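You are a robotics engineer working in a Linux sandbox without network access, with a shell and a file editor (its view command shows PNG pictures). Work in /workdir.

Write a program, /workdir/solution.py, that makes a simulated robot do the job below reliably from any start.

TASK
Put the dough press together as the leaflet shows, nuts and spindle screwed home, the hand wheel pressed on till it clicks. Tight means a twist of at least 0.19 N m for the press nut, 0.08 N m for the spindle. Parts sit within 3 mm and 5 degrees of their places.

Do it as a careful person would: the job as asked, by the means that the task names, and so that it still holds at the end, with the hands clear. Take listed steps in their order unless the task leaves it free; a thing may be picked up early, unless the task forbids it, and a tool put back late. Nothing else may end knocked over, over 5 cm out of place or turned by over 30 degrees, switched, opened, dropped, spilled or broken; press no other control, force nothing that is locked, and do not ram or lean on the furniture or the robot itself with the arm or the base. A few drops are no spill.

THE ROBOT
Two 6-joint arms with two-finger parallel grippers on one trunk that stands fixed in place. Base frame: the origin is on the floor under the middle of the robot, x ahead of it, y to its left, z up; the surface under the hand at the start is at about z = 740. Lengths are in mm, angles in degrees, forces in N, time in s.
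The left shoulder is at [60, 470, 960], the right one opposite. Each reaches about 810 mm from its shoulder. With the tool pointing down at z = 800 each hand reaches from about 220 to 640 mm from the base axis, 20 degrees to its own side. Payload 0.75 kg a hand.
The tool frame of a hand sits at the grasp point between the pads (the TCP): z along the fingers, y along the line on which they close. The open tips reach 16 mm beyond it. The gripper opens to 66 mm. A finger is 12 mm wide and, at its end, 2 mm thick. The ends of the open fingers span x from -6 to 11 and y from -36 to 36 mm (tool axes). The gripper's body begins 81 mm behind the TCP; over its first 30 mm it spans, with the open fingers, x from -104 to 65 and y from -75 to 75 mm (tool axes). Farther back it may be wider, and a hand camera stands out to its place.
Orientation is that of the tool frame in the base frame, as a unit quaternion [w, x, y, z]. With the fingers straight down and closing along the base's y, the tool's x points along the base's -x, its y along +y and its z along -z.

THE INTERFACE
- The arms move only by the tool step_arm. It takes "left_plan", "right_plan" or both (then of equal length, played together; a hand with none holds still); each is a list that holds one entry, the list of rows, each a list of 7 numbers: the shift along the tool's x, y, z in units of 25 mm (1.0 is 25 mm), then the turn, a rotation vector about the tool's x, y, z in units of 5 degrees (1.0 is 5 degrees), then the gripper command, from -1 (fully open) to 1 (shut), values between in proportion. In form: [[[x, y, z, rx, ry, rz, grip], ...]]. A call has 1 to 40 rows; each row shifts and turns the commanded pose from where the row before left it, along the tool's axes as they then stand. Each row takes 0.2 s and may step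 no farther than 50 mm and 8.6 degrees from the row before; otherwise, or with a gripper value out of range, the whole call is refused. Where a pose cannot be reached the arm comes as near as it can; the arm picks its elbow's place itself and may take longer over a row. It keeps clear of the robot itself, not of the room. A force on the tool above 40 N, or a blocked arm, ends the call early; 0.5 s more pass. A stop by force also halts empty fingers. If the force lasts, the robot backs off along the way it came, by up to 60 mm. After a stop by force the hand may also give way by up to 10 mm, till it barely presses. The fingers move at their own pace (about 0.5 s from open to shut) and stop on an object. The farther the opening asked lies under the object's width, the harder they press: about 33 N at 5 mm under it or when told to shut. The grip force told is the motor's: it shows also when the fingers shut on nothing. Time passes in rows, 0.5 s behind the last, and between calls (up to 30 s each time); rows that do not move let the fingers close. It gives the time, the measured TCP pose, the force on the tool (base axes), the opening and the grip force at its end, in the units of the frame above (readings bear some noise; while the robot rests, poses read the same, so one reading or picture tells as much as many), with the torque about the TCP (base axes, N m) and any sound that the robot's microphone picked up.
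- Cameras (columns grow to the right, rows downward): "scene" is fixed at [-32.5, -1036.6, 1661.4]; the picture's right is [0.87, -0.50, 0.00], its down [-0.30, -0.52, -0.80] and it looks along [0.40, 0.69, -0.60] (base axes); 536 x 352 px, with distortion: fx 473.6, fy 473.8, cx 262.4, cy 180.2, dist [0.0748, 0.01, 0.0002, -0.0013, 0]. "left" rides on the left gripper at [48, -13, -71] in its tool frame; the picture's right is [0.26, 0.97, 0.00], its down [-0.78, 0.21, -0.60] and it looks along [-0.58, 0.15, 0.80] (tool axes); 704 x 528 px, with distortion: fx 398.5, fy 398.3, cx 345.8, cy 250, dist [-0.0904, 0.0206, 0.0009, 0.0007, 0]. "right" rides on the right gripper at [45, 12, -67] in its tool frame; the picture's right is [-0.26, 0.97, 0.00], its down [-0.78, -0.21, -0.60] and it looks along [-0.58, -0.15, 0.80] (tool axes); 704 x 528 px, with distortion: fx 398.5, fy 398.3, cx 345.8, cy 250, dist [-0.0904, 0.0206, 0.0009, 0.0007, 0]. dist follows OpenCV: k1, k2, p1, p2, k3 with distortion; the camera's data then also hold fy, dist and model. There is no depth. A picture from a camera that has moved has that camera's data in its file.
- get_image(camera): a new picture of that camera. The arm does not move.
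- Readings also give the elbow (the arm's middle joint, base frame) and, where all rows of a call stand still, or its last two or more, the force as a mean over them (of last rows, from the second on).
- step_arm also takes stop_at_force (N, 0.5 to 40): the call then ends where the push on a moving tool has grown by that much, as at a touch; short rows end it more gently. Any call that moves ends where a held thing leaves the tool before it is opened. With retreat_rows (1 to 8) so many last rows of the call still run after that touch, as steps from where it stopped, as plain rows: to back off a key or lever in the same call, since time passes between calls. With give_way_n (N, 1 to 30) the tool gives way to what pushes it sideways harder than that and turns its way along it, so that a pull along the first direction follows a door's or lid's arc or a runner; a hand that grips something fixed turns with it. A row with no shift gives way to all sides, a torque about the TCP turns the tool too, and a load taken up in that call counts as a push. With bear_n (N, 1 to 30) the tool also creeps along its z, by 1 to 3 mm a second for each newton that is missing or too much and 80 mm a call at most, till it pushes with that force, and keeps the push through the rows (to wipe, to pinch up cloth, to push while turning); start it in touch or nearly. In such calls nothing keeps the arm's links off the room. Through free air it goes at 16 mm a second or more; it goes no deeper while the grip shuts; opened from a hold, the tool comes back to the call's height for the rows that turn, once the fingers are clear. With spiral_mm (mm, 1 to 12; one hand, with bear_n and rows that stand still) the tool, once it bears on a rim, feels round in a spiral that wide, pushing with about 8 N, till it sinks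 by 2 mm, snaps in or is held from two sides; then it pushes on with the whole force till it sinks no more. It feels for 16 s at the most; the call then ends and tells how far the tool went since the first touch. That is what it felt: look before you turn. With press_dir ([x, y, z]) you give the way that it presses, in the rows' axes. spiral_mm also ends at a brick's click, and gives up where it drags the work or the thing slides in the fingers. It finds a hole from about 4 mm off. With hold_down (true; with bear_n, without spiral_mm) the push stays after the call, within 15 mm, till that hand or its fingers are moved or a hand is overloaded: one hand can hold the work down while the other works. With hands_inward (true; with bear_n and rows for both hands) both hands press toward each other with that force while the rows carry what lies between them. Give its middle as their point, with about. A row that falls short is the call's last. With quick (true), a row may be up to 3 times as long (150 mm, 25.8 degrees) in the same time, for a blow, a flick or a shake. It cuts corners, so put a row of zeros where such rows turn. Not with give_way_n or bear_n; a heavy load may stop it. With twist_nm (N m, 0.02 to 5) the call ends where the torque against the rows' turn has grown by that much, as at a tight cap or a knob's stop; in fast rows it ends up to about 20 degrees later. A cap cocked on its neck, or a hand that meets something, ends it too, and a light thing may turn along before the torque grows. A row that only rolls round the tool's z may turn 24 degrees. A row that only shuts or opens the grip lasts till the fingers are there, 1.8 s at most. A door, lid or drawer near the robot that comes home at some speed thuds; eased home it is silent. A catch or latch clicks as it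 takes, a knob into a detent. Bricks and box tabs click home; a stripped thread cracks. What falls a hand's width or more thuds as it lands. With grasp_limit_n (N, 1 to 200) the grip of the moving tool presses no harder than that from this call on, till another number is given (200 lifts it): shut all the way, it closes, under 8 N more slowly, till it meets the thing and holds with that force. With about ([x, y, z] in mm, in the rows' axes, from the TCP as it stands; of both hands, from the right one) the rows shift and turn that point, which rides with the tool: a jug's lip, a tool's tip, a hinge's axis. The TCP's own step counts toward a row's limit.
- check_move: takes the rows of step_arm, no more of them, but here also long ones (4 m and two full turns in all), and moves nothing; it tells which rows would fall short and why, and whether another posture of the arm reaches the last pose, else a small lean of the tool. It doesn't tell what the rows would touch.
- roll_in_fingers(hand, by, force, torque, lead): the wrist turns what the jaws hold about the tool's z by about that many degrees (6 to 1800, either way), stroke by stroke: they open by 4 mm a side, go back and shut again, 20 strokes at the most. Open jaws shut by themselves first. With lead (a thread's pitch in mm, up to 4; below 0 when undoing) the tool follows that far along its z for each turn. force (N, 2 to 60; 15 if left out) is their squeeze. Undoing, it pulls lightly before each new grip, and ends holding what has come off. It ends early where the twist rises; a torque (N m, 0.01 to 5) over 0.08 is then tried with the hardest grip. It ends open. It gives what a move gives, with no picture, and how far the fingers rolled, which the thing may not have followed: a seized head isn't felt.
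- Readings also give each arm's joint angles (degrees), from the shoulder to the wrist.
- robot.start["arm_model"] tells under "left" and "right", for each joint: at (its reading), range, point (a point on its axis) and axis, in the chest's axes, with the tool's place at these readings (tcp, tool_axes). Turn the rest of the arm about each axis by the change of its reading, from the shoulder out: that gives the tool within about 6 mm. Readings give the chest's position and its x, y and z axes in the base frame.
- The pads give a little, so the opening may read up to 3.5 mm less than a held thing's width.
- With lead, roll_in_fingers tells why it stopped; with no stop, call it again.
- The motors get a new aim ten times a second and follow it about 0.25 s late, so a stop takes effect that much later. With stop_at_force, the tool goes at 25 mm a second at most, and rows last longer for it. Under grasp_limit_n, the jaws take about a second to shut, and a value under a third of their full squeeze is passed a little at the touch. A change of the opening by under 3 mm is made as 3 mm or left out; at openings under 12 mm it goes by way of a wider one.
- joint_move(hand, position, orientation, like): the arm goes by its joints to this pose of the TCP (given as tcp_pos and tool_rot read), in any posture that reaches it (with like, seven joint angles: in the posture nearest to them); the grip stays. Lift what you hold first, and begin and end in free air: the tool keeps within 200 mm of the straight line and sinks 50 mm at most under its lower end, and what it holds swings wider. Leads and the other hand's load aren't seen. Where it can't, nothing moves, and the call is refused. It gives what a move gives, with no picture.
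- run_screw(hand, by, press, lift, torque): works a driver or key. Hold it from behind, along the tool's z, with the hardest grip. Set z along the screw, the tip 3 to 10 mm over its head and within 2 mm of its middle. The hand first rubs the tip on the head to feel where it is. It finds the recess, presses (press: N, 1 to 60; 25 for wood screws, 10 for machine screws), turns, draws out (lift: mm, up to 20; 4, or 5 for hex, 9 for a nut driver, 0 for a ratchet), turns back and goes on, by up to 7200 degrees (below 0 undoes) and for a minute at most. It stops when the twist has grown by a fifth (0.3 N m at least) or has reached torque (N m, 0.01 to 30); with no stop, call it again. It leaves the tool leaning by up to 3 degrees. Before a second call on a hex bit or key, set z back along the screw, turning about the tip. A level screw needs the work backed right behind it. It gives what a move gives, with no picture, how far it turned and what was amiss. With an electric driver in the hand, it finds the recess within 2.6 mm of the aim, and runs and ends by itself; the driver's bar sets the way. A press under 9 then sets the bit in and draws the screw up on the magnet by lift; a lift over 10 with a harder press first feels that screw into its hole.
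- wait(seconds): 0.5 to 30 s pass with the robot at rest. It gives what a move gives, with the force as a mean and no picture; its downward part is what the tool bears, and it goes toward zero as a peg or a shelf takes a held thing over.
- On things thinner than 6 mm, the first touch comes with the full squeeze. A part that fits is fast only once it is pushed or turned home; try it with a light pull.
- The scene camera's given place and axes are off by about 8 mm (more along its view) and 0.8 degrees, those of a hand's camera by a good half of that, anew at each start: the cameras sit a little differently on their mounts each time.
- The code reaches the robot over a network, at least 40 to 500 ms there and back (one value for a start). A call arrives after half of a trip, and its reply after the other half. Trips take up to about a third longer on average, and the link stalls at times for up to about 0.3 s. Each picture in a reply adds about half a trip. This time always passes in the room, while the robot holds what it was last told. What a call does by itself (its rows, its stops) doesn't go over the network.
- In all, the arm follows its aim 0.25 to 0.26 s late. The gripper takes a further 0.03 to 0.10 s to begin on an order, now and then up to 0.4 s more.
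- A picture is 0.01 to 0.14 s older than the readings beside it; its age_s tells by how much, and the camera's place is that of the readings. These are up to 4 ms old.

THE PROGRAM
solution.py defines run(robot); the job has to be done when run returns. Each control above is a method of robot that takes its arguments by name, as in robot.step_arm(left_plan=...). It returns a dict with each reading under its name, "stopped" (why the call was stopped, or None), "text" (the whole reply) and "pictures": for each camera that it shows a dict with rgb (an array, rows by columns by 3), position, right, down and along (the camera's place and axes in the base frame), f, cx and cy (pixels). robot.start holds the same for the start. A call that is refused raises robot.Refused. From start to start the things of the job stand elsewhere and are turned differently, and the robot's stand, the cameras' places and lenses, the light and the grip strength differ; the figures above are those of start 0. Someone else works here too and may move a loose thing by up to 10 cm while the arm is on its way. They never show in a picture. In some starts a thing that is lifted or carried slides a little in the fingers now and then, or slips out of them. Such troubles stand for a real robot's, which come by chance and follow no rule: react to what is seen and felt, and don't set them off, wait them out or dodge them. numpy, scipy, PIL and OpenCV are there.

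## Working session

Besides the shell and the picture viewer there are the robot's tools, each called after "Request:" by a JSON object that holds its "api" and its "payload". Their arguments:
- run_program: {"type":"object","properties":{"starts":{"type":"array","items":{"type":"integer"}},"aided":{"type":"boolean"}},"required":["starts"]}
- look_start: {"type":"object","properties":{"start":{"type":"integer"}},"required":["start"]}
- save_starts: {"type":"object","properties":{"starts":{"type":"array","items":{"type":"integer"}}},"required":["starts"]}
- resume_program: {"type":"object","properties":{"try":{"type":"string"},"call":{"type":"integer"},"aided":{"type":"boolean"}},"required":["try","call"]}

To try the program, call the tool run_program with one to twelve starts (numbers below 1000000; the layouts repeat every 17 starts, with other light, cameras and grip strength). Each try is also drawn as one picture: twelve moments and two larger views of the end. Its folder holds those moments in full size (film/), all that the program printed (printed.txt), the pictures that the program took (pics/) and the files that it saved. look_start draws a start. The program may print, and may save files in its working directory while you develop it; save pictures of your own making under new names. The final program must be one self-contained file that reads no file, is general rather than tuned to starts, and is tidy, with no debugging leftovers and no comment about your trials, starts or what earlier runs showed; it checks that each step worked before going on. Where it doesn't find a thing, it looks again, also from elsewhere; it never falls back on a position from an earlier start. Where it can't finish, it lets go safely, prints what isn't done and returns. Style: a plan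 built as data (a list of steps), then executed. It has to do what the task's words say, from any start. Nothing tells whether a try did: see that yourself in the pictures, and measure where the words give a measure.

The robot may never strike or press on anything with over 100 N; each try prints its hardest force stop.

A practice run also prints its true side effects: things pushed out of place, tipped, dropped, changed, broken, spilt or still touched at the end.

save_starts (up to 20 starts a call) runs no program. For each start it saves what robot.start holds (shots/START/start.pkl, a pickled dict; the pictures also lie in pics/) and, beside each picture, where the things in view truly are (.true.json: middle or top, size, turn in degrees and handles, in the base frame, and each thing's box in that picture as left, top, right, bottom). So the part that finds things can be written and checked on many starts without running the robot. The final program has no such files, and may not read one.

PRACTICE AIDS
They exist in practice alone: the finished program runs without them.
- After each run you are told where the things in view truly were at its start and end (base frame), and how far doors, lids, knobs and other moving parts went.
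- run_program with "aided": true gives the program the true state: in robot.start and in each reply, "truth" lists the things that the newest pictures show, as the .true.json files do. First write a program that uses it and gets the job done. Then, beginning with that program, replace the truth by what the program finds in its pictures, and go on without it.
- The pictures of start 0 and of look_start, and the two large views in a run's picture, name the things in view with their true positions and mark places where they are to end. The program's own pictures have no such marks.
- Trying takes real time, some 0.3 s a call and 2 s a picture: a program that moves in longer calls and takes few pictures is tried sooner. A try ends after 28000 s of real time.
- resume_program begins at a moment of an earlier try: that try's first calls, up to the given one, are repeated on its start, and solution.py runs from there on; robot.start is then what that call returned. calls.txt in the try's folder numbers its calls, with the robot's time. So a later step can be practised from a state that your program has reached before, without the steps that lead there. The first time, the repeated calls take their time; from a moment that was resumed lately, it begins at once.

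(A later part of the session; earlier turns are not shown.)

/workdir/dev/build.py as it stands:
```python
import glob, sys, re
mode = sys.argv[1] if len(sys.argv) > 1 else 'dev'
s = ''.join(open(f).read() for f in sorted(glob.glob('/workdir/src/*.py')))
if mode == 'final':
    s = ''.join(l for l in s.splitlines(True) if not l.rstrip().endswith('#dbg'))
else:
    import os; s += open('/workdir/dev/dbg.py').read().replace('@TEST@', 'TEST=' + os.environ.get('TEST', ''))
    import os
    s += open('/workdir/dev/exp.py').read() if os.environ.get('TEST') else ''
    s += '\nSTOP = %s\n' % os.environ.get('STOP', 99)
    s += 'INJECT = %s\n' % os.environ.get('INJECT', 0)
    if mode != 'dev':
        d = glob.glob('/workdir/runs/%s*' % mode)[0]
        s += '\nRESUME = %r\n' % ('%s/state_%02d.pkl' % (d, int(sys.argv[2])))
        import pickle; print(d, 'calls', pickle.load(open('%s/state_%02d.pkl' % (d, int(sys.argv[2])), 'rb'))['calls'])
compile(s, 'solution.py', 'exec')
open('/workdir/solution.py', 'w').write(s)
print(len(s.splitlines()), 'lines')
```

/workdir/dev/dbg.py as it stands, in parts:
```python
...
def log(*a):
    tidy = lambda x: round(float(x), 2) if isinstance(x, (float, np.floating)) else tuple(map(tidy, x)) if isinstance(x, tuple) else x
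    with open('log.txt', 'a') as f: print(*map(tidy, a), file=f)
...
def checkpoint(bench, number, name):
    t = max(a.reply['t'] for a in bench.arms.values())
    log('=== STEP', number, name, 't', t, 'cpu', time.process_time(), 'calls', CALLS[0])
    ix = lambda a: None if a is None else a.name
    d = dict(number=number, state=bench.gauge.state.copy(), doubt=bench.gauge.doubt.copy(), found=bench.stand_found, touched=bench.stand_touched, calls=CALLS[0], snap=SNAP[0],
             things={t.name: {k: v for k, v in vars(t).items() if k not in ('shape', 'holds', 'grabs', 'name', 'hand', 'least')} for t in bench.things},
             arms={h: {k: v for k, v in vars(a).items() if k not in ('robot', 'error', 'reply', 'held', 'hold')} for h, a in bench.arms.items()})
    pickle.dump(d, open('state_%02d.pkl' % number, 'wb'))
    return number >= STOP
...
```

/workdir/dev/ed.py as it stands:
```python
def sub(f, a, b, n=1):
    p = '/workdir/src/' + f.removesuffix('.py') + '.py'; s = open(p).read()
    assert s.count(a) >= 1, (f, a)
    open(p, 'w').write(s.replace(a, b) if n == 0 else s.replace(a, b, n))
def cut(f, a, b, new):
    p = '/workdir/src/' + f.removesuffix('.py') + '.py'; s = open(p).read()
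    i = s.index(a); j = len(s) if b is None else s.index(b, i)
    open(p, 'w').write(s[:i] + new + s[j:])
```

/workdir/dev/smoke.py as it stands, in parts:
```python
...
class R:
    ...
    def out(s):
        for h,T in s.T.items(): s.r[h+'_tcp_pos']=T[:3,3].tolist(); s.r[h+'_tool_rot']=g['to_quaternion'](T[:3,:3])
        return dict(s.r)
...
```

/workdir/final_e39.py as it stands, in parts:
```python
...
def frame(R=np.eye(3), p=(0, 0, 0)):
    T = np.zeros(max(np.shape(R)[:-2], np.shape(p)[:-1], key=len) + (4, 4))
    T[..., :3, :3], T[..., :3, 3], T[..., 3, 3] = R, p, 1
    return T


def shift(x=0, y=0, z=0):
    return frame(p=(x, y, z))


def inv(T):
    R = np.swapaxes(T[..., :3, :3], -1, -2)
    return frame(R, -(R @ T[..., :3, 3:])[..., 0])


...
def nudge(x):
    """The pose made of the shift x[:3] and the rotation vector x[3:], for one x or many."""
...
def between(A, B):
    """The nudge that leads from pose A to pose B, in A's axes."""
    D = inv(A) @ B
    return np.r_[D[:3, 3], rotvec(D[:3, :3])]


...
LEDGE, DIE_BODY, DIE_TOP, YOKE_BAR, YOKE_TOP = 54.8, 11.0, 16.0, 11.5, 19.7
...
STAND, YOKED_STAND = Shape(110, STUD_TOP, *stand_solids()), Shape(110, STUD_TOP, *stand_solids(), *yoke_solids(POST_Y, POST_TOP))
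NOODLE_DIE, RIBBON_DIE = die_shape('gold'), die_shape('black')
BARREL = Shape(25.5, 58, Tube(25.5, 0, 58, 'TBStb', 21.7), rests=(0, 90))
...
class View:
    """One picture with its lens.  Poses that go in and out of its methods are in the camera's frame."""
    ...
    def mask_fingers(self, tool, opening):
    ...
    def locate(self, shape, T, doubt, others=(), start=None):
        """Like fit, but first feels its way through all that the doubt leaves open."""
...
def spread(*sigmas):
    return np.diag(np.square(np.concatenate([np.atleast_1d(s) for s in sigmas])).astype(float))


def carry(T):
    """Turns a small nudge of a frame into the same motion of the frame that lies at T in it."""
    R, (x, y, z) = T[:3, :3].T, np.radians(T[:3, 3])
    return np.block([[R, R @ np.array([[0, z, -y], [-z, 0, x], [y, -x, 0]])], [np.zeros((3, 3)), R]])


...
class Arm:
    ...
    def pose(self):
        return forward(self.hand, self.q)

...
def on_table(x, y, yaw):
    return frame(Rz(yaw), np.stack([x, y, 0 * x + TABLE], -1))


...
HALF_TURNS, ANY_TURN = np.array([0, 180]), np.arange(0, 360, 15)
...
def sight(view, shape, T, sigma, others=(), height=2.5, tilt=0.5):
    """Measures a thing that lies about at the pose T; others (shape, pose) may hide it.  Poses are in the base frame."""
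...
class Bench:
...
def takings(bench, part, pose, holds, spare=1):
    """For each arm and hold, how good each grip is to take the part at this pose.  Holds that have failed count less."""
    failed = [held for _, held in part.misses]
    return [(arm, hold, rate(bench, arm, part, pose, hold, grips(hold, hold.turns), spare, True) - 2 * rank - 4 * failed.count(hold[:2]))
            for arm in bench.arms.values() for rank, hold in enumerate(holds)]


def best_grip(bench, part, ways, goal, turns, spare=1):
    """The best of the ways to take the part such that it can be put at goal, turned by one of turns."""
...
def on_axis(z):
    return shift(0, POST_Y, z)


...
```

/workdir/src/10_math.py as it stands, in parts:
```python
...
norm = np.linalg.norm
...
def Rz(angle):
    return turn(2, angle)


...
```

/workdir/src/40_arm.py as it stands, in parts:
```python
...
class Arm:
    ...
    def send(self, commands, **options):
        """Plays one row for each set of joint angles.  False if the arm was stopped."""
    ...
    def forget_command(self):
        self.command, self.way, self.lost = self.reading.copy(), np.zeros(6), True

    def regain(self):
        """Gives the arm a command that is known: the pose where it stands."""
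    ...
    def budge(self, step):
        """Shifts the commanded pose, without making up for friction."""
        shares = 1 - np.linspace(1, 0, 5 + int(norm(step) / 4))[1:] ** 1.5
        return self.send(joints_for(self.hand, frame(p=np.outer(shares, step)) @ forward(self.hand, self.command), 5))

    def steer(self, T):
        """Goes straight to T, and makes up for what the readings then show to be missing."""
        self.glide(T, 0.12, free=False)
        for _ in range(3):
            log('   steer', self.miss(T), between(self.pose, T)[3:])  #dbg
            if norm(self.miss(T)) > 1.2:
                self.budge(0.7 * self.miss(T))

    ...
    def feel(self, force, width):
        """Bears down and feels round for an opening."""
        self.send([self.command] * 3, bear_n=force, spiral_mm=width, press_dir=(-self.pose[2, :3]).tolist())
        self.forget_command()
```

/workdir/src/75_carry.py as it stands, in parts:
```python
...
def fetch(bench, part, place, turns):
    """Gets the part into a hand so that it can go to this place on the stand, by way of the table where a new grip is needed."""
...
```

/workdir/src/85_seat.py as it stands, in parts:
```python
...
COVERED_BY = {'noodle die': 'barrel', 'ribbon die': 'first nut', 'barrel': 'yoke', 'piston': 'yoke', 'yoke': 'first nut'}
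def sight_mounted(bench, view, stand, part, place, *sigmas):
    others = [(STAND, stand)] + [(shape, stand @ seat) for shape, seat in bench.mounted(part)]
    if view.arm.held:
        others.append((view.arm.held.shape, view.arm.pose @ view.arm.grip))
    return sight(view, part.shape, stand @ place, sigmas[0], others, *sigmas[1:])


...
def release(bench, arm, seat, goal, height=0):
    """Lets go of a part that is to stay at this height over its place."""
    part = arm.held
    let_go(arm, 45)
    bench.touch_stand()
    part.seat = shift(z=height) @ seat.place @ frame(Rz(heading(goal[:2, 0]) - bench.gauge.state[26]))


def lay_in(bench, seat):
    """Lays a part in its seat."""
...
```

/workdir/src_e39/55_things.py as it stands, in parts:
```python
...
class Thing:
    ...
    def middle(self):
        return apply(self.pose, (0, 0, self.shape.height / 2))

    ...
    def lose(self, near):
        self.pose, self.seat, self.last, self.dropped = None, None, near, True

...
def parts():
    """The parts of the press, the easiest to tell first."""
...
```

```bash
cd /workdir; cat > /tmp/off.py <<'E'
import sys, json, types, numpy as np, cv2
sys.path.insert(0,'/workdir')
import final_e39 as S
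from final_e39 import *
np.set_printoptions(precision=1,suppress=True,linewidth=200)
def load(run,n):
    import glob
    p=glob.glob(f'/workdir/runs/{run}/pics/{n}_*.png')[0]; j=json.load(open(p[:-4]+'.json'))
    j['rgb']=cv2.imread(p)[:,:,::-1]
    return View(j),j
for run,st,ns in (('039_start88',(343,8,133),(300,304,306,308,312)),('039_start95',(352,-8,150),(278,282,284,286,290))):
    for n in ns:
        v,j=load(run,n)
        mount=frame(np.c_[[0.26,0.97,0],[-0.78,0.21,-0.6],[-0.58,0.15,0.8]],(48,-13,-71))
        u,_,w=np.linalg.svd(mount[:3,:3]); mount[:3,:3]=u@w
        v.mask_fingers(inv(mount),66)
        stand=on_table(*np.array(st,float)); T=inv(v.told)@stand; into=carry(T)
        hid=[(NOODLE_DIE,T@on_axis(LEDGE))]
        m=max((v.locate(STAND,T,into@spread([s]*3,[s/3]*3)@into.T) for s in (4,8,12)),key=lambda m:m.quality)
        cam=stand@inv(m.pose); v.arm=types.SimpleNamespace(camera=lambda view:cam)
        others=[(STAND,stand),(NOODLE_DIE,stand@on_axis(LEDGE))]
        place=stand@on_axis(LEDGE+DIE_BODY); mid=shift(z=29); out=[]
        for sig in ((1,2.5,1.5),(4,4,8),(6,4,12),(8,5,15)):
            o=sight(v,BARREL,place,sig[0],others,*sig[1:])
            out.append('q%.2f n%d %s'%(o.quality,o.seen,between(place@mid,o.pose@mid)[:5]))
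        print(run[-2:],n,'stand %.2f'%m.quality,' | '.join(out))
E
python /tmp/off.py
```

```text
88 300 stand 0.46 q0.12 n123 [ 0.5 -0.4 -0.2 -0.7  1. ] | q0.16 n85 [11.4 -6.1 -6.8 15.4 22. ] | q0.24 n99 [ 4.9 -6.5 -7.3 11.  25.1] | q0.42 n150 [-10.3 -17.6  -6.9  19.1 -13. ]
88 304 stand 0.54 q0.11 n139 [ 0.1  0.3 -0.1 -0.4 -0.2] | q0.24 n103 [  5.5 -10.3  -3.9   9.2  10.7] | q0.77 n141 [ -7.2 -19.7   0.6  19.6  -8.3] | q0.77 n141 [ -7.2 -19.7   0.5  19.6  -8.3]
88 306 stand 0.54 q0.13 n136 [-0.1 -0.3 -0.4 -0.1 -0.5] | q0.48 n147 [ -3.9 -17.1   0.   23.3 -15.2] | q0.83 n156 [ -7.9 -20.1   0.3  19.2  -7.9] | q0.83 n156 [ -7.9 -20.1   0.3  19.3  -7.9]
88 308 stand 0.52 q0.25 n118 [ 0.4 -1.  -0.8  0.3  0.2] | q0.54 n129 [  1.2 -14.7   7.2  21.  -10.2] | q0.76 n125 [ -7.  -19.3   0.5  19.7  -8. ] | q0.76 n125 [ -7.1 -19.4   0.4  19.8  -8. ]
88 312 stand 0.53 q0.08 n129 [ 0.1  0.3  0.1 -0.1  0.3] | q0.75 n141 [ -6.9 -19.6   0.9  19.8  -8.3] | q0.76 n141 [ -7.1 -19.6   0.7  19.7  -8.3] | q0.76 n141 [ -7.1 -19.7   0.6  19.7  -8.3]
95 278 stand 0.42 q0.82 n125 [ 1.7 -5.4  3.6  6.   0.7] | q0.82 n125 [ 1.7 -5.4  3.6  6.1  0.7] | q0.72 n128 [ 1.5 -4.9  3.8  7.1  1.2] | q0.82 n124 [ 1.7 -5.4  3.6  6.1  0.7]
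95 282 stand 0.52 q0.81 n141 [ 1.  -5.6  2.4  5.4  0.8] | q0.84 n141 [ 1.4 -5.7  2.8  5.5  0.8] | q0.84 n141 [ 1.4 -5.7  2.8  5.5  0.8] | q0.84 n141 [ 1.5 -5.7  2.8  5.5  0.8]
95 284 stand 0.50 q0.44 n141 [-0.1 -1.6 -3.1  0.1  0.6] | q0.67 n142 [ 0.8 -5.3  1.7  4.8  1.3] | q0.67 n142 [ 0.8 -5.4  1.8  4.8  1.3] | q0.67 n142 [ 0.8 -5.5  1.9  4.8  1.4]
95 286 stand 0.49 q0.82 n133 [ 1.9 -5.3  3.3  5.9  0.7] | q0.83 n135 [ 1.8 -5.3  3.1  6.2  0.7] | q0.83 n135 [ 1.8 -5.4  3.1  6.2  0.7] | q0.83 n135 [ 1.9 -5.3  3.1  6.1  0.6]
95 290 stand 0.51 q0.35 n137 [-0.9 -3.1 -1.5  1.3 -1.3] | q0.81 n140 [ 1.5 -5.7  2.8  5.5  0.7] | q0.81 n140 [ 1.5 -5.7  2.8  5.5  0.7] | q0.81 n140 [ 1.6 -5.7  2.8  5.5  0.7]
```

```bash
cd /workdir/dev; python - <<'E'
from ed import sub, cut
cut('40_arm', '    def feel(self, force, width):', None, '''    def feel(self, force, width):
        """Bears down and feels round for an opening.  The arm is left without strain, so that it does not spring aside."""
        if self.send([self.command] * 3, bear_n=force, spiral_mm=width, press_dir=(-self.pose[2, :3]).tolist()):
            self.forget_command()
            self.regain()
''')
sub('85_seat', """    Gives its pose and by how much its middle is off.\"\"\"
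    sighting = None
""", """    Gives its pose and by how much its middle is off.  One that sits askew counts as loose again.\"\"\"
    found = []
""")
sub('85_seat', """            sighting = one
            if suits(off):
                return one.pose, off
    part.lose((bench.gauge.stand @ place)[:3, 3])
    part.pose = sighting and sighting.pose
""", """            if suits(off):
                return one.pose, off
            found.append(one)
        askew = sight_mounted(bench, view, stand, part, place, 7, 4, 12)
        log('  askew', askew[1:], between(stand @ place @ middle, askew.pose @ middle))  #dbg
        if askew.quality > part.least + 0.1 and askew.paint > 0.5:
            found.append(askew)
    part.lose((bench.gauge.stand @ place)[:3, 3])
    part.pose = max(found, key=lambda one: one.quality).pose if found else None
""")
sub('85_seat', """    for name, cover in COVERED_BY.items():
        part = bench.parts[name]
        if part.seat is not None and bench.parts[cover].seat is None:
""", """    for names in COVERED_BY.items():
        part, cover = (bench.parts[name] for name in names)
        if part.seat is not None and cover.seat is None and \\
                (cover.pose is None or norm(cover.middle[:2] - (bench.gauge.stand @ part.seat)[:2, 3]) > 45):
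""")
E
cd /workdir; cp dev/exp.py dev/exp_old.py; cat > dev/exp.py <<'E'

PATIENCE = 1250
OFF, ONCE = [None], set()
RNG = np.random.default_rng(int(''.join(c for c in os.getcwd().split('start')[-1].split('_')[0] if c.isdigit()) or 0))
plain_line_up = line_up
def line_up(bench, arm, seat):
    place, goal = plain_line_up(bench, arm, seat)
    if OFF[0] is not None:
        off, OFF[0] = Rz(RNG.uniform(0, 360)) @ (OFF[0], 0, 0), None
        log('  OFFSET', off)
        arm.steer(shift(*off) @ arm.pose)
        goal = shift(*off) @ goal
    return place, goal
def offset(bench, seat, key, by, blind=False):
    part = bench.parts[seat.part]
    if key not in ONCE:
        ONCE.add(key); OFF[0] = by
        if part.seat is not None:
            part.pose, part.seat = bench.gauge.stand @ part.seat, None
        if blind:
            arm = fetch(bench, part, shift(z=seat.stop) @ seat.place, seat.turns)
            place, goal = line_up(bench, arm, seat)
            miss = arm.miss(shift(z=3) @ goal @ inv(arm.grip)); arm.budge(np.r_[0.6 * miss[:2], miss[2] - 1])
            release(bench, arm, seat, goal)
    lay_in(bench, seat)
N, R, B = (PLAN[k][2] for k in (6, 7, 8))
PLAN = PLAN[:4] + PLAN[5:6] + [('noodle', offset, N, 1, 2.5), ('ribbon', offset, R, 2, 2.5), ('barrel a', offset, B, 3, 3.0), ('barrel b', offset, B, 4, 3.0),
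                   ('barrel blind', offset, B, 5, 3.5, True)]
E
TEST=1 python dev/build.py; python dev/smoke.py 2>&1 | tail -3 | cut -c1-200; cat dev/smoke.py; diff src_e39/85_seat.py src/85_seat.py
```

```text
2478 lines
    pickle.dump(d, open('state_%02d.pkl' % number, 'wb'))
    ~~~~~~~~~~~^^^^^^^^^^^^^^^^^^^^^^^^^^^^^^^^^^^^^^^^^^
_pickle.PicklingError: Can't pickle <class '<run_path>.View'>: import of module '<run_path>' failed
"""Undefined names, and a run against a blind kinematic robot."""
import runpy, pickle, os, dis, builtins, types, tempfile, numpy as np, copy, ast
src=open('/workdir/solution.py').read(); os.chdir(tempfile.mkdtemp())
g=runpy.run_path('/workdir/solution.py'); g=g['run'].__globals__
def walk(c):
    yield c
    for k in c.co_consts:
        if isinstance(k,types.CodeType): yield from walk(k)
codes=list(walk(compile(src,'s','exec'))); used=set()
for c in codes:
    for i in dis.get_instructions(c):
        if i.opname in('LOAD_GLOBAL','LOAD_NAME'): used.add(i.argval)
        if i.opname=='LOAD_GLOBAL' and i.argval not in g and not hasattr(builtins,i.argval): print('UNDEFINED',i.argval,c.co_name)
print('unused:',[k for k in g if k not in used and not k.startswith('__') and k!='run'])
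tree=ast.parse(src); attrs={n.attr for n in ast.walk(tree) if isinstance(n,ast.Attribute) and isinstance(n.ctx,ast.Load)}
print('unused methods:',[f.name for c in ast.walk(tree) if isinstance(c,ast.ClassDef) for f in c.body if isinstance(f,ast.FunctionDef) and f.name not in attrs and not f.name.startswith('__')])
class R:
    class Refused(Exception): pass
    def __init__(s):
        s.start=pickle.load(open('/workdir/shots/0/start.pkl','rb')); s.r={k:v for k,v in s.start.items() if k!='pictures'}; s.r.update(stopped=None,text='')
        s.T={h:g['frame'](g['from_quaternion'](s.r[h+'_tool_rot']),s.r[h+'_tcp_pos']) for h in('left','right')}
        s.M={h:g['inv'](s.T[h])@g['View'](s.start['pictures'][h]).told for h in s.T}
    def out(s):
        for h,T in s.T.items(): s.r[h+'_tcp_pos']=T[:3,3].tolist(); s.r[h+'_tool_rot']=g['to_quaternion'](T[:3,:3])
        return dict(s.r)
    def wait(s,**k): return s.out()
    def joint_move(s,hand,position,orientation): s.T[hand]=g['frame'](g['from_quaternion'](orientation),position); return s.out()
    def step_arm(s,left_plan=None,right_plan=None,**k):
        h='left' if left_plan else 'right'
        for r in (left_plan or right_plan)[0]: s.T[h]=s.T[h]@g['nudge'](np.r_[np.array(r[:3])*25,np.array(r[3:6])*5]); s.r[h+'_finger_gap']=33*(1-r[6])
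        return s.out()
    def get_image(s,camera):
        C=s.T[camera]@s.M[camera]; p=dict(s.start['pictures'][camera]); p.update(position=C[:3,3],right=C[:3,0],down=C[:3,1],along=C[:3,2])
        return dict(s.out(),pictures={camera:p})
g['TRIES']=1
g['run'](R())
94,95c94,95
<     Gives its pose and by how much its middle is off."""
<     sighting = None
---
>     Gives its pose and by how much its middle is off.  One that sits askew counts as loose again."""
>     found = []
109d108
<             sighting = one
111a111,115
>             found.append(one)
>         askew = sight_mounted(bench, view, stand, part, place, 7, 4, 12)
>         log('  askew', askew[1:], between(stand @ place @ middle, askew.pose @ middle))  #dbg
>         if askew.quality > part.least + 0.1 and askew.paint > 0.5:
>             found.append(askew)
113c117
<     part.pose = sighting and sighting.pose
---
>     part.pose = max(found, key=lambda one: one.quality).pose if found else None
148,150c152,155
<     for name, cover in COVERED_BY.items():
<         part = bench.parts[name]
<         if part.seat is not None and bench.parts[cover].seat is None:
---
>     for names in COVERED_BY.items():
>         part, cover = (bench.parts[name] for name in names)
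>         if part.seat is not None and cover.seat is None and \
>                 (cover.pose is None or norm(cover.middle[:2] - (bench.gauge.stand @ part.seat)[:2, 3]) > 45):
```

```bash
cd /workdir; sed -i "s/('robot', 'error', 'reply', 'held', 'hold')/('robot', 'error', 'reply', 'held', 'hold', 'newest')/" dev/dbg.py; TEST=1 python dev/build.py; python dev/smoke.py 2>&1 | tail -4 | cut -c1-160
cat > /tmp/g.py <<'E'
import sys,pickle,types,numpy as np
sys.path.insert(0,'/workdir')
from final_e39 import *
robot=types.SimpleNamespace(start=pickle.load(open('/workdir/shots/0/start.pkl','rb')))
for s in (74,77,78,83):
    bench=Bench(robot); d=pickle.load(open(f'/workdir/runs/038_start{s}/state_08.pkl','rb'))
    bench.gauge.state[:],bench.stand_found=d['state'],True
    for t in bench.things: vars(t).update(d['things'][t.name])
    part=bench.parts['barrel']; place=on_axis(LEDGE+DIE_BODY); mid=shift(z=29); out=[]
    for off in ([1.5,-5.7,2.8,5.5,.8,0],[-7.2,-19.7,.6,19.6,-8.3,0]):
        for a in (0,60,120,180,270):
            part.pose=bench.gauge.stand@place@frame(Rz(a))@mid@nudge(off)@inv(mid)
            g=best_grip(bench,part,takings(bench,part,part.pose,part.holds),bench.gauge.stand@place,ANY_TURN)
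            out.append((round(g.score),g.arm and g.arm.hand[0]))
    print(s,out)
E
python /tmp/g.py
```

```text
2478 lines
unused: ['sys']
unused methods: []
Trying to check the hand cameras: the left camera does not show the fingers
Not done: check the hand cameras; look over the left side; look over the right side; slide the stand within reach; look over the left side again; noodle; ribbon
74 [(18, 'r'), (18, 'r'), (18, 'r'), (18, 'r'), (18, 'r'), (17, 'l'), (18, 'r'), (17, 'r'), (17, 'r'), (18, 'r')]
77 [(19, 'l'), (18, 'l'), (18, 'l'), (18, 'l'), (18, 'l'), (17, 'r'), (18, 'l'), (18, 'l'), (18, 'l'), (17, 'l')]
78 [(19, 'l'), (19, 'l'), (19, 'l'), (18, 'l'), (18, 'l'), (18, 'l'), (18, 'l'), (18, 'l'), (18, 'l'), (17, 'r')]
83 [(19, 'l'), (19, 'l'), (19, 'r'), (19, 'r'), (18, 'l'), (18, 'r'), (18, 'l'), (18, 'r'), (18, 'r'), (18, 'r')]
```

Request:
{"api": "run_program", "payload": {"starts": [88,95,82,74,77,72,68,65], "aided": true}}

```text
start 88: the program ran to its end; ended at 720 s after 361 calls; force stops 0; side effects: none; picture: runs/040_start88/film.png
truly, at the start (base frame, mm): press stand middle [591.0, -7.0, 823.0], turned -129.0 degrees; ribbon die middle [463.0, 281.0, 752.0], turned -132.0 degrees; noodle die middle [473.0, 201.0, 752.0], turned -178.0 degrees; press barrel middle [542.0, 173.0, 773.0], turned -1.0 degrees; piston middle [670.0, 205.0, 776.0], turned -177.0 degrees; yoke middle [629.0, -268.0, 754.0], turned -124.0 degrees; press nut middle [467.0, -291.0, 751.0], turned 180.0 degrees; press nut middle [303.0, -198.0, 747.0], turned -73.0 degrees; spindle middle [530.0, -246.0, 754.0], turned 126.0 degrees; hand wheel middle [503.0, -368.0, 752.0], turned -135.0 degrees; yoke tray middle [560.0, -290.0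, 752.0], turned -90.0 degrees; barrel tray middle [560.0, 260.0, 747.0], turned -88.0 degrees
truly, at the end (base frame, mm): press stand middle [355.0, 14.0, 823.0], turned 152.0 degrees; ribbon die middle [375.0, 50.0, 762.0], turned 152.0 degrees; noodle die middle [340.0, -12.0, 803.0], turned -142.0 degrees; press barrel middle [339.0, -12.0, 835.0], turned -26.0 degrees; piston middle [670.0, 205.0, 776.0], turned -177.0 degrees; yoke middle [629.0, -268.0, 754.0], turned -124.0 degrees; press nut middle [467.0, -291.0, 751.0], turned 180.0 degrees; press nut middle [303.0, -198.0, 747.0], turned -73.0 degrees; spindle middle [530.0, -246.0, 754.0], turned 126.0 degrees; hand wheel middle [503.0, -368.0, 752.0], turned -135.0 degrees; teal t-shirt middle [516.0, 545.0, 775.0], its own corners (two of the hem, then the upper outer ends) [[582.0, 541.0, 741.0], [524.0, 540.0, 741.0], [481.0, 640.0, 741.0], [571.0, 467.0, 746.0]], the middle of its top edge [429.0, 546.0, 748.0], 19% lying open; blue tea towel middle [540.0, -626.0, 761.0], its own corners [[530.0, -572.0, 741.0], [611.0, -721.0, 741.0], [559.0, -716.0, 757.0], [444.0, -517.0, 741.0]], 23% lying open; orange dish cloth middle [285.0, -721.0, 752.0], its own corners [[243.0, -702.0, 741.0], [206.0, -744.0, 740.0], [379.0, -819.0, 741.0], [359.0, -644.0, 741.0]], 46% lying open; yoke tray middle [560.0, -290.0, 752.0], turned -90.0 degrees; barrel tray middle [560.0, 260.0, 747.0], turned -88.0 degrees
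Trying to barrel a: the barrel is not at its place
The press is put together.

start 95: the program ran to its end; ended at 606 s after 300 calls; force stops 1, the hardest at 40 N; side effects: none; picture: runs/040_start95/film.png
truly, at the start (base frame, mm): press stand middle [487.0, -21.0, 823.0], turned -92.0 degrees; ribbon die middle [438.0, 270.0, 752.0], turned -96.0 degrees; noodle die middle [421.0, 194.0, 752.0], turned 50.0 degrees; press barrel middle [573.0, 214.0, 773.0], turned 98.0 degrees; piston middle [536.0, 116.0, 776.0], turned 76.0 degrees; yoke middle [586.0, -349.0, 754.0], turned -89.0 degrees; press nut middle [338.0, -177.0, 747.0], turned 24.0 degrees; press nut middle [269.0, -202.0, 747.0], turned -9.0 degrees; spindle middle [643.0, -405.0, 754.0], turned -80.0 degrees; hand wheel middle [476.0, -448.0, 752.0], turned -122.0 degrees; barrel tray middle [502.0, 213.0, 747.0], turned -96.0 degrees; yoke tray middle [516.0, -351.0, 752.0], turned -89.0 degrees
truly, at the end (base frame, mm): press stand middle [345.0, 26.0, 823.0], turned 155.0 degrees; ribbon die middle [364.0, 63.0, 762.0], turned 155.0 degrees; noodle die middle [332.0, -2.0, 803.0], turned 87.0 degrees; press barrel middle [332.0, -2.0, 835.0], turned 67.0 degrees; piston middle [537.0, 121.0, 776.0], turned 74.0 degrees; yoke middle [586.0, -349.0, 754.0], turned -89.0 degrees; press nut middle [338.0, -177.0, 747.0], turned 24.0 degrees; press nut middle [269.0, -202.0, 747.0], turned -9.0 degrees; spindle middle [643.0, -405.0, 754.0], turned -80.0 degrees; hand wheel middle [476.0, -448.0, 752.0], turned -122.0 degrees; teal t-shirt middle [466.0, 495.0, 775.0], its own corners (two of the hem, then the upper outer ends) [[532.0, 491.0, 741.0],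 [474.0, 490.0, 741.0], [432.0, 589.0, 741.0], [521.0, 417.0, 746.0]], the middle of its top edge [379.0, 496.0, 748.0], 19% lying open; yoke tray middle [516.0, -351.0, 752.0], turned -89.0 degrees; blue tea towel middle [490.0, -677.0, 761.0], its own corners [[480.0, -622.0, 741.0], [561.0, -771.0, 741.0], [509.0, -767.0, 757.0], [394.0, -567.0, 741.0]], 23% lying open; barrel tray middle [507.0, 218.0, 747.0], turned -98.0 degrees; orange dish cloth middle [235.0, -771.0, 752.0], its own corners [[193.0, -752.0, 741.0], [155.0, -794.0, 740.0], [328.0, -869.0, 741.0], [309.0, -694.0, 741.0]], 46% lying open
The press is put together.

start 82: the program ran to its end; ended at 503 s after 245 calls; force stops 0; side effects: none; picture: runs/040_start82/film.png
truly, at the start (base frame, mm): press stand middle [438.0, 4.0, 823.0], turned 109.0 degrees; ribbon die middle [531.0, 311.0, 752.0], turned 63.0 degrees; noodle die middle [406.0, 183.0, 752.0], turned -43.0 degrees; press barrel middle [495.0, 174.0, 773.0], turned 153.0 degrees; piston middle [389.0, 279.0, 776.0], turned -76.0 degrees; yoke middle [587.0, -276.0, 754.0], turned 95.0 degrees; press nut middle [310.0, -201.0, 747.0], turned -153.0 degrees; press nut middle [434.0, -134.0, 747.0], turned 112.0 degrees; spindle middle [416.0, -371.0, 754.0], turned 93.0 degrees; hand wheel middle [499.0, -370.0, 752.0], turned 7.0 degrees; yoke tray middle [510.0, -290.0, 752.0], turned -90.0 degrees; barrel tray middle [499.0, 272.0, 747.0], turned -77.0 degrees
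truly, at the end (base frame, mm): press stand middle [322.0, -30.0, 823.0], turned 161.0 degrees; ribbon die middle [336.0, 9.0, 762.0], turned -19.0 degrees; noodle die middle [312.0, -57.0, 803.0], turned -19.0 degrees; press barrel middle [312.0, -57.0, 835.0], turned 141.0 degrees; piston middle [389.0, 279.0, 776.0], turned -76.0 degrees; yoke middle [587.0, -276.0, 754.0], turned 95.0 degrees; press nut middle [310.0, -201.0, 747.0], turned -153.0 degrees; press nut middle [434.0, -134.0, 747.0], turned 112.0 degrees; spindle middle [416.0, -371.0, 754.0], turned 93.0 degrees; hand wheel middle [499.0, -370.0, 752.0], turned 7.0 degrees; teal t-shirt middle [466.0, 545.0, 775.0], its own corners (two of the hem, then the upper outer ends) [[532.0, 541.0, 741.0], [474.0, 540.0, 741.0], [432.0, 639.0, 741.0], [521.0, 467.0, 746.0]], the middle of its top edge [379.0, 546.0, 748.0], 19% lying open; barrel tray middle [498.0, 272.0, 747.0], turned -77.0 degrees; blue tea towel middle [490.0, -627.0, 761.0], its own corners [[480.0, -572.0, 741.0], [561.0, -721.0, 741.0], [509.0, -717.0, 757.0], [394.0, -517.0, 741.0]], 23% lying open; yoke tray middle [510.0, -290.0, 752.0], turned -90.0 degrees; orange dish cloth middle [235.0, -721.0, 752.0], its own corners [[193.0, -702.0, 741.0], [155.0, -744.0, 740.0], [328.0, -819.0, 741.0], [309.0, -644.0, 741.0]], 46% lying open
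The press is put together.

start 74: the program ran to its end; ended at 697 s after 345 calls; force stops 0; side effects: none; picture: runs/040_start74/film.png
truly, at the start (base frame, mm): press stand middle [528.0, -21.0, 823.0], turned -107.0 degrees; ribbon die middle [413.0, 307.0, 752.0], turned 153.0 degrees; noodle die middle [458.0, 222.0, 752.0], turned -39.0 degrees; press barrel middle [553.0, 363.0, 773.0], turned 14.0 degrees; piston middle [573.0, 189.0, 776.0], turned 14.0 degrees; yoke middle [580.0, -290.0, 754.0], turned -90.0 degrees; press nut middle [323.0, -135.0, 747.0], turned 44.0 degrees; press nut middle [440.0, -187.0, 751.0], turned -96.0 degrees; spindle middle [471.0, -255.0, 754.0], turned -146.0 degrees; hand wheel middle [491.0, -348.0, 752.0], turned -3.0 degrees; yoke tray middle [510.0, -290.0, 752.0], turned -90.0 degrees; barrel tray middle [512.0, 269.0, 747.0], turned -93.0 degrees
truly, at the end (base frame, mm): press stand middle [301.0, -5.0, 823.0], turned -173.0 degrees; ribbon die middle [296.0, 36.0, 762.0], turned -173.0 degrees; noodle die middle [305.0, -34.0, 803.0], turned -151.0 degrees; press barrel middle [305.0, -35.0, 835.0], turned 6.0 degrees; piston middle [574.0, 189.0, 776.0], turned 14.0 degrees; yoke middle [580.0, -290.0, 754.0], turned -90.0 degrees; press nut middle [323.0, -135.0, 747.0], turned 44.0 degrees; press nut middle [440.0, -187.0, 751.0], turned -96.0 degrees; spindle middle [471.0, -255.0, 754.0], turned -146.0 degrees; hand wheel middle [491.0, -348.0, 752.0], turned -3.0 degrees; teal t-shirt middle [466.0, 545.0, 775.0], its own corners (two of the hem, then the upper outer ends) [[532.0, 541.0, 741.0], [474.0, 540.0, 741.0], [431.0, 640.0, 741.0], [521.0, 467.0, 746.0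]], the middle of its top edge [379.0, 546.0, 748.0], 19% lying open; blue tea towel middle [490.0, -626.0, 761.0], its own corners [[480.0, -572.0, 741.0], [561.0, -721.0, 741.0], [509.0, -716.0, 757.0], [394.0, -517.0, 741.0]], 23% lying open; yoke tray middle [510.0, -290.0, 752.0], turned -90.0 degrees; barrel tray middle [512.0, 269.0, 747.0], turned -93.0 degrees; orange dish cloth middle [235.0, -721.0, 752.0], its own corners [[193.0, -702.0, 741.0], [156.0, -744.0, 740.0], [329.0, -819.0, 741.0], [309.0, -644.0, 741.0]], 46% lying open
Trying to ribbon: the ribbon die is not at its place
The press is put together.

start 77: the program ran to its end; ended at 636 s after 304 calls; force stops 0; side effects: none; picture: runs/040_start77/film.png
truly, at the start (base frame, mm): press stand middle [533.0, 4.0, 823.0], turned -85.0 degrees; ribbon die middle [478.0, 379.0, 752.0], turned -170.0 degrees; noodle die middle [441.0, 252.0, 752.0], turned 141.0 degrees; press barrel middle [567.0, 298.0, 773.0], turned 101.0 degrees; piston middle [549.0, 369.0, 776.0], turned 6.0 degrees; yoke middle [634.0, -344.0, 754.0], turned 32.0 degrees; press nut middle [445.0, -187.0, 751.0], turned -8.0 degrees; press nut middle [438.0, -272.0, 751.0], turned 165.0 degrees; spindle middle [640.0, -243.0, 754.0], turned 55.0 degrees; hand wheel middle [493.0, -386.0, 752.0], turned -168.0 degrees; barrel tray middle [548.0, 280.0, 747.0], turned -95.0 degrees; teal t-shirt middle [516.0, 545.0, 775.0], its own corners (two of the hem, then the upper outer ends) [[582.0, 541.0, 741.0], [524.0, 540.0, 741.0], [482.0, 639.0, 741.0], [571.0, 467.0, 746.0]], the middle of its top edge [429.0, 546.0, 748.0], 19% lying open
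truly, at the end (base frame, mm): press stand middle [328.0, 28.0, 823.0], turned 163.0 degrees; ribbon die middle [339.0, 69.0, 762.0], turned -16.0 degrees; noodle die middle [320.0, -1.0, 803.0], turned -173.0 degrees; press barrel middle [320.0, -1.0, 835.0], turned 74.0 degrees; piston middle [549.0, 369.0, 776.0], turned 6.0 degrees; yoke middle [634.0, -344.0, 754.0], turned 32.0 degrees; press nut middle [445.0, -187.0, 751.0], turned -8.0 degrees; press nut middle [438.0, -272.0, 751.0], turned 165.0 degrees; spindle middle [640.0, -243.0, 754.0], turned 55.0 degrees; hand wheel middle [493.0, -386.0, 752.0], turned -168.0 degrees; teal t-shirt middle [516.0, 545.0, 775.0], its own corners (two of the hem, then the upper outer ends) [[582.0, 541.0, 741.0], [524.0, 540.0, 741.0], [482.0, 639.0, 741.0], [571.0, 467.0, 746.0]], the middle of its top edge [429.0, 546.0, 748.0], 19% lying open; yoke tray middle [560.0, -290.0, 752.0], turned -90.0 degrees; blue tea towel middle [540.0, -627.0, 761.0], its own corners [[530.0, -572.0, 741.0], [611.0, -721.0, 741.0], [559.0, -717.0, 757.0], [444.0, -517.0, 741.0]], 23% lying open; barrel tray middle [548.0, 280.0, 747.0], turned -95.0 degrees; orange dish cloth middle [285.0, -721.0, 752.0], its own corners [[243.0, -702.0, 741.0], [205.0, -744.0, 740.0], [378.0, -819.0, 741.0], [359.0, -644.0, 741.0]], 46% lying open
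The press is put together.

start 72: the program ran to its end; ended at 591 s after 334 calls; force stops 0; side effects: none; picture: runs/040_start72/film.png
truly, at the start (base frame, mm): press stand middle [511.0, -8.0, 823.0], turned -15.0 degrees; ribbon die middle [499.0, 382.0, 752.0], turned 41.0 degrees; noodle die middle [505.0, 223.0, 752.0], turned -23.0 degrees; press barrel middle [581.0, 363.0, 773.0], turned -107.0 degrees; piston middle [653.0, 230.0, 776.0], turned 73.0 degrees; yoke middle [668.0, -264.0, 754.0], turned -104.0 degrees; press nut middle [370.0, -221.0, 747.0], turned -29.0 degrees; press nut middle [480.0, -209.0, 751.0], turned 21.0 degrees; spindle middle [592.0, -266.0, 754.0], turned -35.0 degrees; hand wheel middle [493.0, -356.0, 752.0], turned 98.0 degrees; barrel tray middle [553.0, 287.0, 747.0], turned -90.0 degrees; yoke tray middle [570.0, -279.0, 752.0], turned -88.0 degrees
truly, at the end (base frame, mm): press stand middle [299.0, -41.0, 823.0], turned -65.0 degrees; ribbon die middle [262.0, -59.0, 762.0], turned 117.0 degrees; noodle die middle [326.0, -27.0, 803.0], turned -22.0 degrees; press barrel middle [326.0, -28.0, 835.0], turned -144.0 degrees; piston middle [653.0, 230.0, 776.0], turned 73.0 degrees; yoke middle [668.0, -264.0, 754.0], turned -104.0 degrees; press nut middle [370.0, -221.0, 747.0], turned -29.0 degrees; press nut middle [480.0, -209.0, 751.0], turned 21.0 degrees; spindle middle [594.0, -264.0, 754.0], turned 21.0 degrees; hand wheel middle [493.0, -356.0, 752.0], turned 98.0 degrees; teal t-shirt middle [516.0, 545.0, 775.0], its own corners (two of the hem, then the upper outer ends) [[582.0, 541.0, 741.0], [524.0, 540.0, 741.0], [482.0, 639.0, 741.0], [571.0, 467.0, 746.0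]], the middle of its top edge [429.0, 546.0, 748.0], 19% lying open; barrel tray middle [553.0, 287.0, 747.0], turned -90.0 degrees; blue tea towel middle [540.0, -627.0, 761.0], its own corners [[530.0, -572.0, 741.0], [611.0, -721.0, 741.0], [559.0, -717.0, 757.0], [444.0, -517.0, 741.0]], 23% lying open; orange dish cloth middle [285.0, -721.0, 752.0], its own corners [[243.0, -702.0, 741.0], [205.0, -744.0, 740.0], [378.0, -819.0, 741.0], [359.0, -644.0, 741.0]], 46% lying open; yoke tray middle [570.0, -279.0, 752.0], turned -88.0 degrees
Trying to barrel blind: the barrel is not at its place
The press is put together.

start 68: the program ran to its end; ended at 778 s after 374 calls; force stops 0; side effects: none; picture: runs/040_start68/film.png
truly, at the start (base frame, mm): press stand middle [506.0, -119.0, 823.0], turned -80.0 degrees; ribbon die middle [588.0, 91.0, 752.0], turned 26.0 degrees; noodle die middle [490.0, 117.0, 752.0], turned 48.0 degrees; press barrel middle [580.0, 191.0, 773.0], turned -80.0 degrees; piston middle [527.0, 284.0, 776.0], turned 67.0 degrees; yoke middle [628.0, -446.0, 754.0], turned 92.0 degrees; press nut middle [439.0, -369.0, 751.0], turned 23.0 degrees; press nut middle [450.0, -246.0, 747.0], turned -75.0 degrees; spindle middle [541.0, -306.0, 754.0], turned 165.0 degrees; barrel tray middle [521.0, 186.0, 747.0], turned -92.0 degrees; yoke tray middle [520.0, -402.0, 752.0], turned -88.0 degrees; teal t-shirt middle [466.0, 445.0, 775.0], its own corners (two of the hem, then the upper outer ends) [[532.0, 441.0, 741.0], [474.0, 440.0, 741.0], [432.0, 539.0, 741.0], [521.0, 367.0, 746.0]], the middle of its top edge [379.0, 446.0, 748.0], 19% lying open; press leaflet middle [780.0, -110.0, 873.0],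 turned -90.0 degrees
truly, at the end (base frame, mm): press stand middle [318.0, -37.0, 823.0], turned -31.0 degrees; ribbon die middle [296.0, -74.0, 762.0], turned -33.0 degrees; noodle die middle [332.0, -11.0, 803.0], turned 101.0 degrees; press barrel middle [332.0, -11.0, 835.0], turned -116.0 degrees; piston middle [527.0, 284.0, 776.0], turned 67.0 degrees; yoke middle [628.0, -446.0, 754.0], turned 92.0 degrees; press nut middle [440.0, -369.0, 751.0], turned 23.0 degrees; press nut middle [473.0, -318.0, 751.0], turned -75.0 degrees; spindle middle [542.0, -303.0, 754.0], turned 109.0 degrees; hand wheel middle [542.0, -478.0, 752.0], turned -48.0 degrees; teal t-shirt middle [466.0, 445.0, 775.0], its own corners (two of the hem, then the upper outer ends) [[532.0, 441.0, 741.0], [474.0, 440.0, 741.0], [432.0, 539.0, 741.0], [521.0, 367.0, 746.0]], the middle of its top edge [379.0, 446.0, 748.0], 19% lying open; yoke tray middle [520.0, -402.0, 752.0], turned -88.0 degrees; barrel tray middle [521.0, 186.0, 747.0], turned -92.0 degrees; blue tea towel middle [490.0, -727.0, 761.0], its own corners [[480.0, -672.0, 741.0], [561.0, -821.0, 741.0], [509.0, -817.0, 757.0], [394.0, -617.0, 741.0]], 23% lying open; pink t-shirt middle [685.0, 454.0, 774.0], its own corners (two of the hem, then the upper outer ends) [[705.0, 500.0, 741.0], [701.0, 434.0, 741.0], [711.0, 365.0, 741.0], [649.0, 525.0, 741.0]], the middle of its top edge [693.0, 416.0, 796.0], 18% lying open
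Trying to barrel blind: the barrel is not at its place
The press is put together.

start 65: the program ran to its end; ended at 712 s after 361 calls; force stops 0; side effects: none; picture: runs/040_start65/film.png
truly, at the start (base frame, mm): press stand middle [438.0, 4.0, 823.0], turned 109.0 degrees; ribbon die middle [531.0, 311.0, 752.0], turned 63.0 degrees; noodle die middle [406.0, 183.0, 752.0], turned -43.0 degrees; press barrel middle [495.0, 174.0, 773.0], turned 153.0 degrees; piston middle [389.0, 279.0, 776.0], turned -76.0 degrees; yoke middle [587.0, -276.0, 754.0], turned 95.0 degrees; press nut middle [310.0, -201.0, 747.0], turned -153.0 degrees; press nut middle [434.0, -134.0, 747.0], turned 112.0 degrees; spindle middle [416.0, -371.0, 754.0], turned 93.0 degrees; hand wheel middle [499.0, -370.0, 752.0], turned 7.0 degrees; yoke tray middle [510.0, -290.0, 752.0], turned -90.0 degrees; barrel tray middle [499.0, 272.0, 747.0], turned -77.0 degrees
truly, at the end (base frame, mm): press stand middle [343.0, -4.0, 823.0], turned 138.0 degrees; ribbon die middle [370.0, 29.0, 762.0], turned -43.0 degrees; noodle die middle [322.0, -26.0, 803.0], turned -48.0 degrees; press barrel middle [322.0, -26.0, 835.0], turned 50.0 degrees; piston middle [389.0, 279.0, 776.0], turned -76.0 degrees; yoke middle [587.0, -276.0, 754.0], turned 95.0 degrees; press nut middle [310.0, -201.0, 747.0], turned -153.0 degrees; press nut middle [434.0, -134.0, 747.0], turned 112.0 degrees; spindle middle [416.0, -371.0, 754.0], turned 93.0 degrees; hand wheel middle [499.0, -370.0, 752.0], turned 7.0 degrees; teal t-shirt middle [466.0, 545.0, 775.0], its own corners (two of the hem, then the upper outer ends) [[532.0, 541.0, 741.0], [474.0, 540.0, 741.0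], [432.0, 639.0, 741.0], [521.0, 467.0, 746.0]], the middle of its top edge [379.0, 546.0, 748.0], 19% lying open; barrel tray middle [499.0, 272.0, 747.0], turned -77.0 degrees; blue tea towel middle [490.0, -627.0, 761.0], its own corners [[480.0, -572.0, 741.0], [561.0, -721.0, 741.0], [509.0, -717.0, 757.0], [394.0, -517.0, 741.0]], 23% lying open; yoke tray middle [510.0, -290.0, 752.0], turned -90.0 degrees; orange dish cloth middle [235.0, -721.0, 752.0], its own corners [[193.0, -702.0, 741.0], [155.0, -744.0, 740.0], [328.0, -819.0, 741.0], [309.0, -644.0, 741.0]], 46% lying open
Trying to barrel blind: the barrel is not at its place
Trying to barrel a: the barrel slipped out of the fingers
The press is put together.
```

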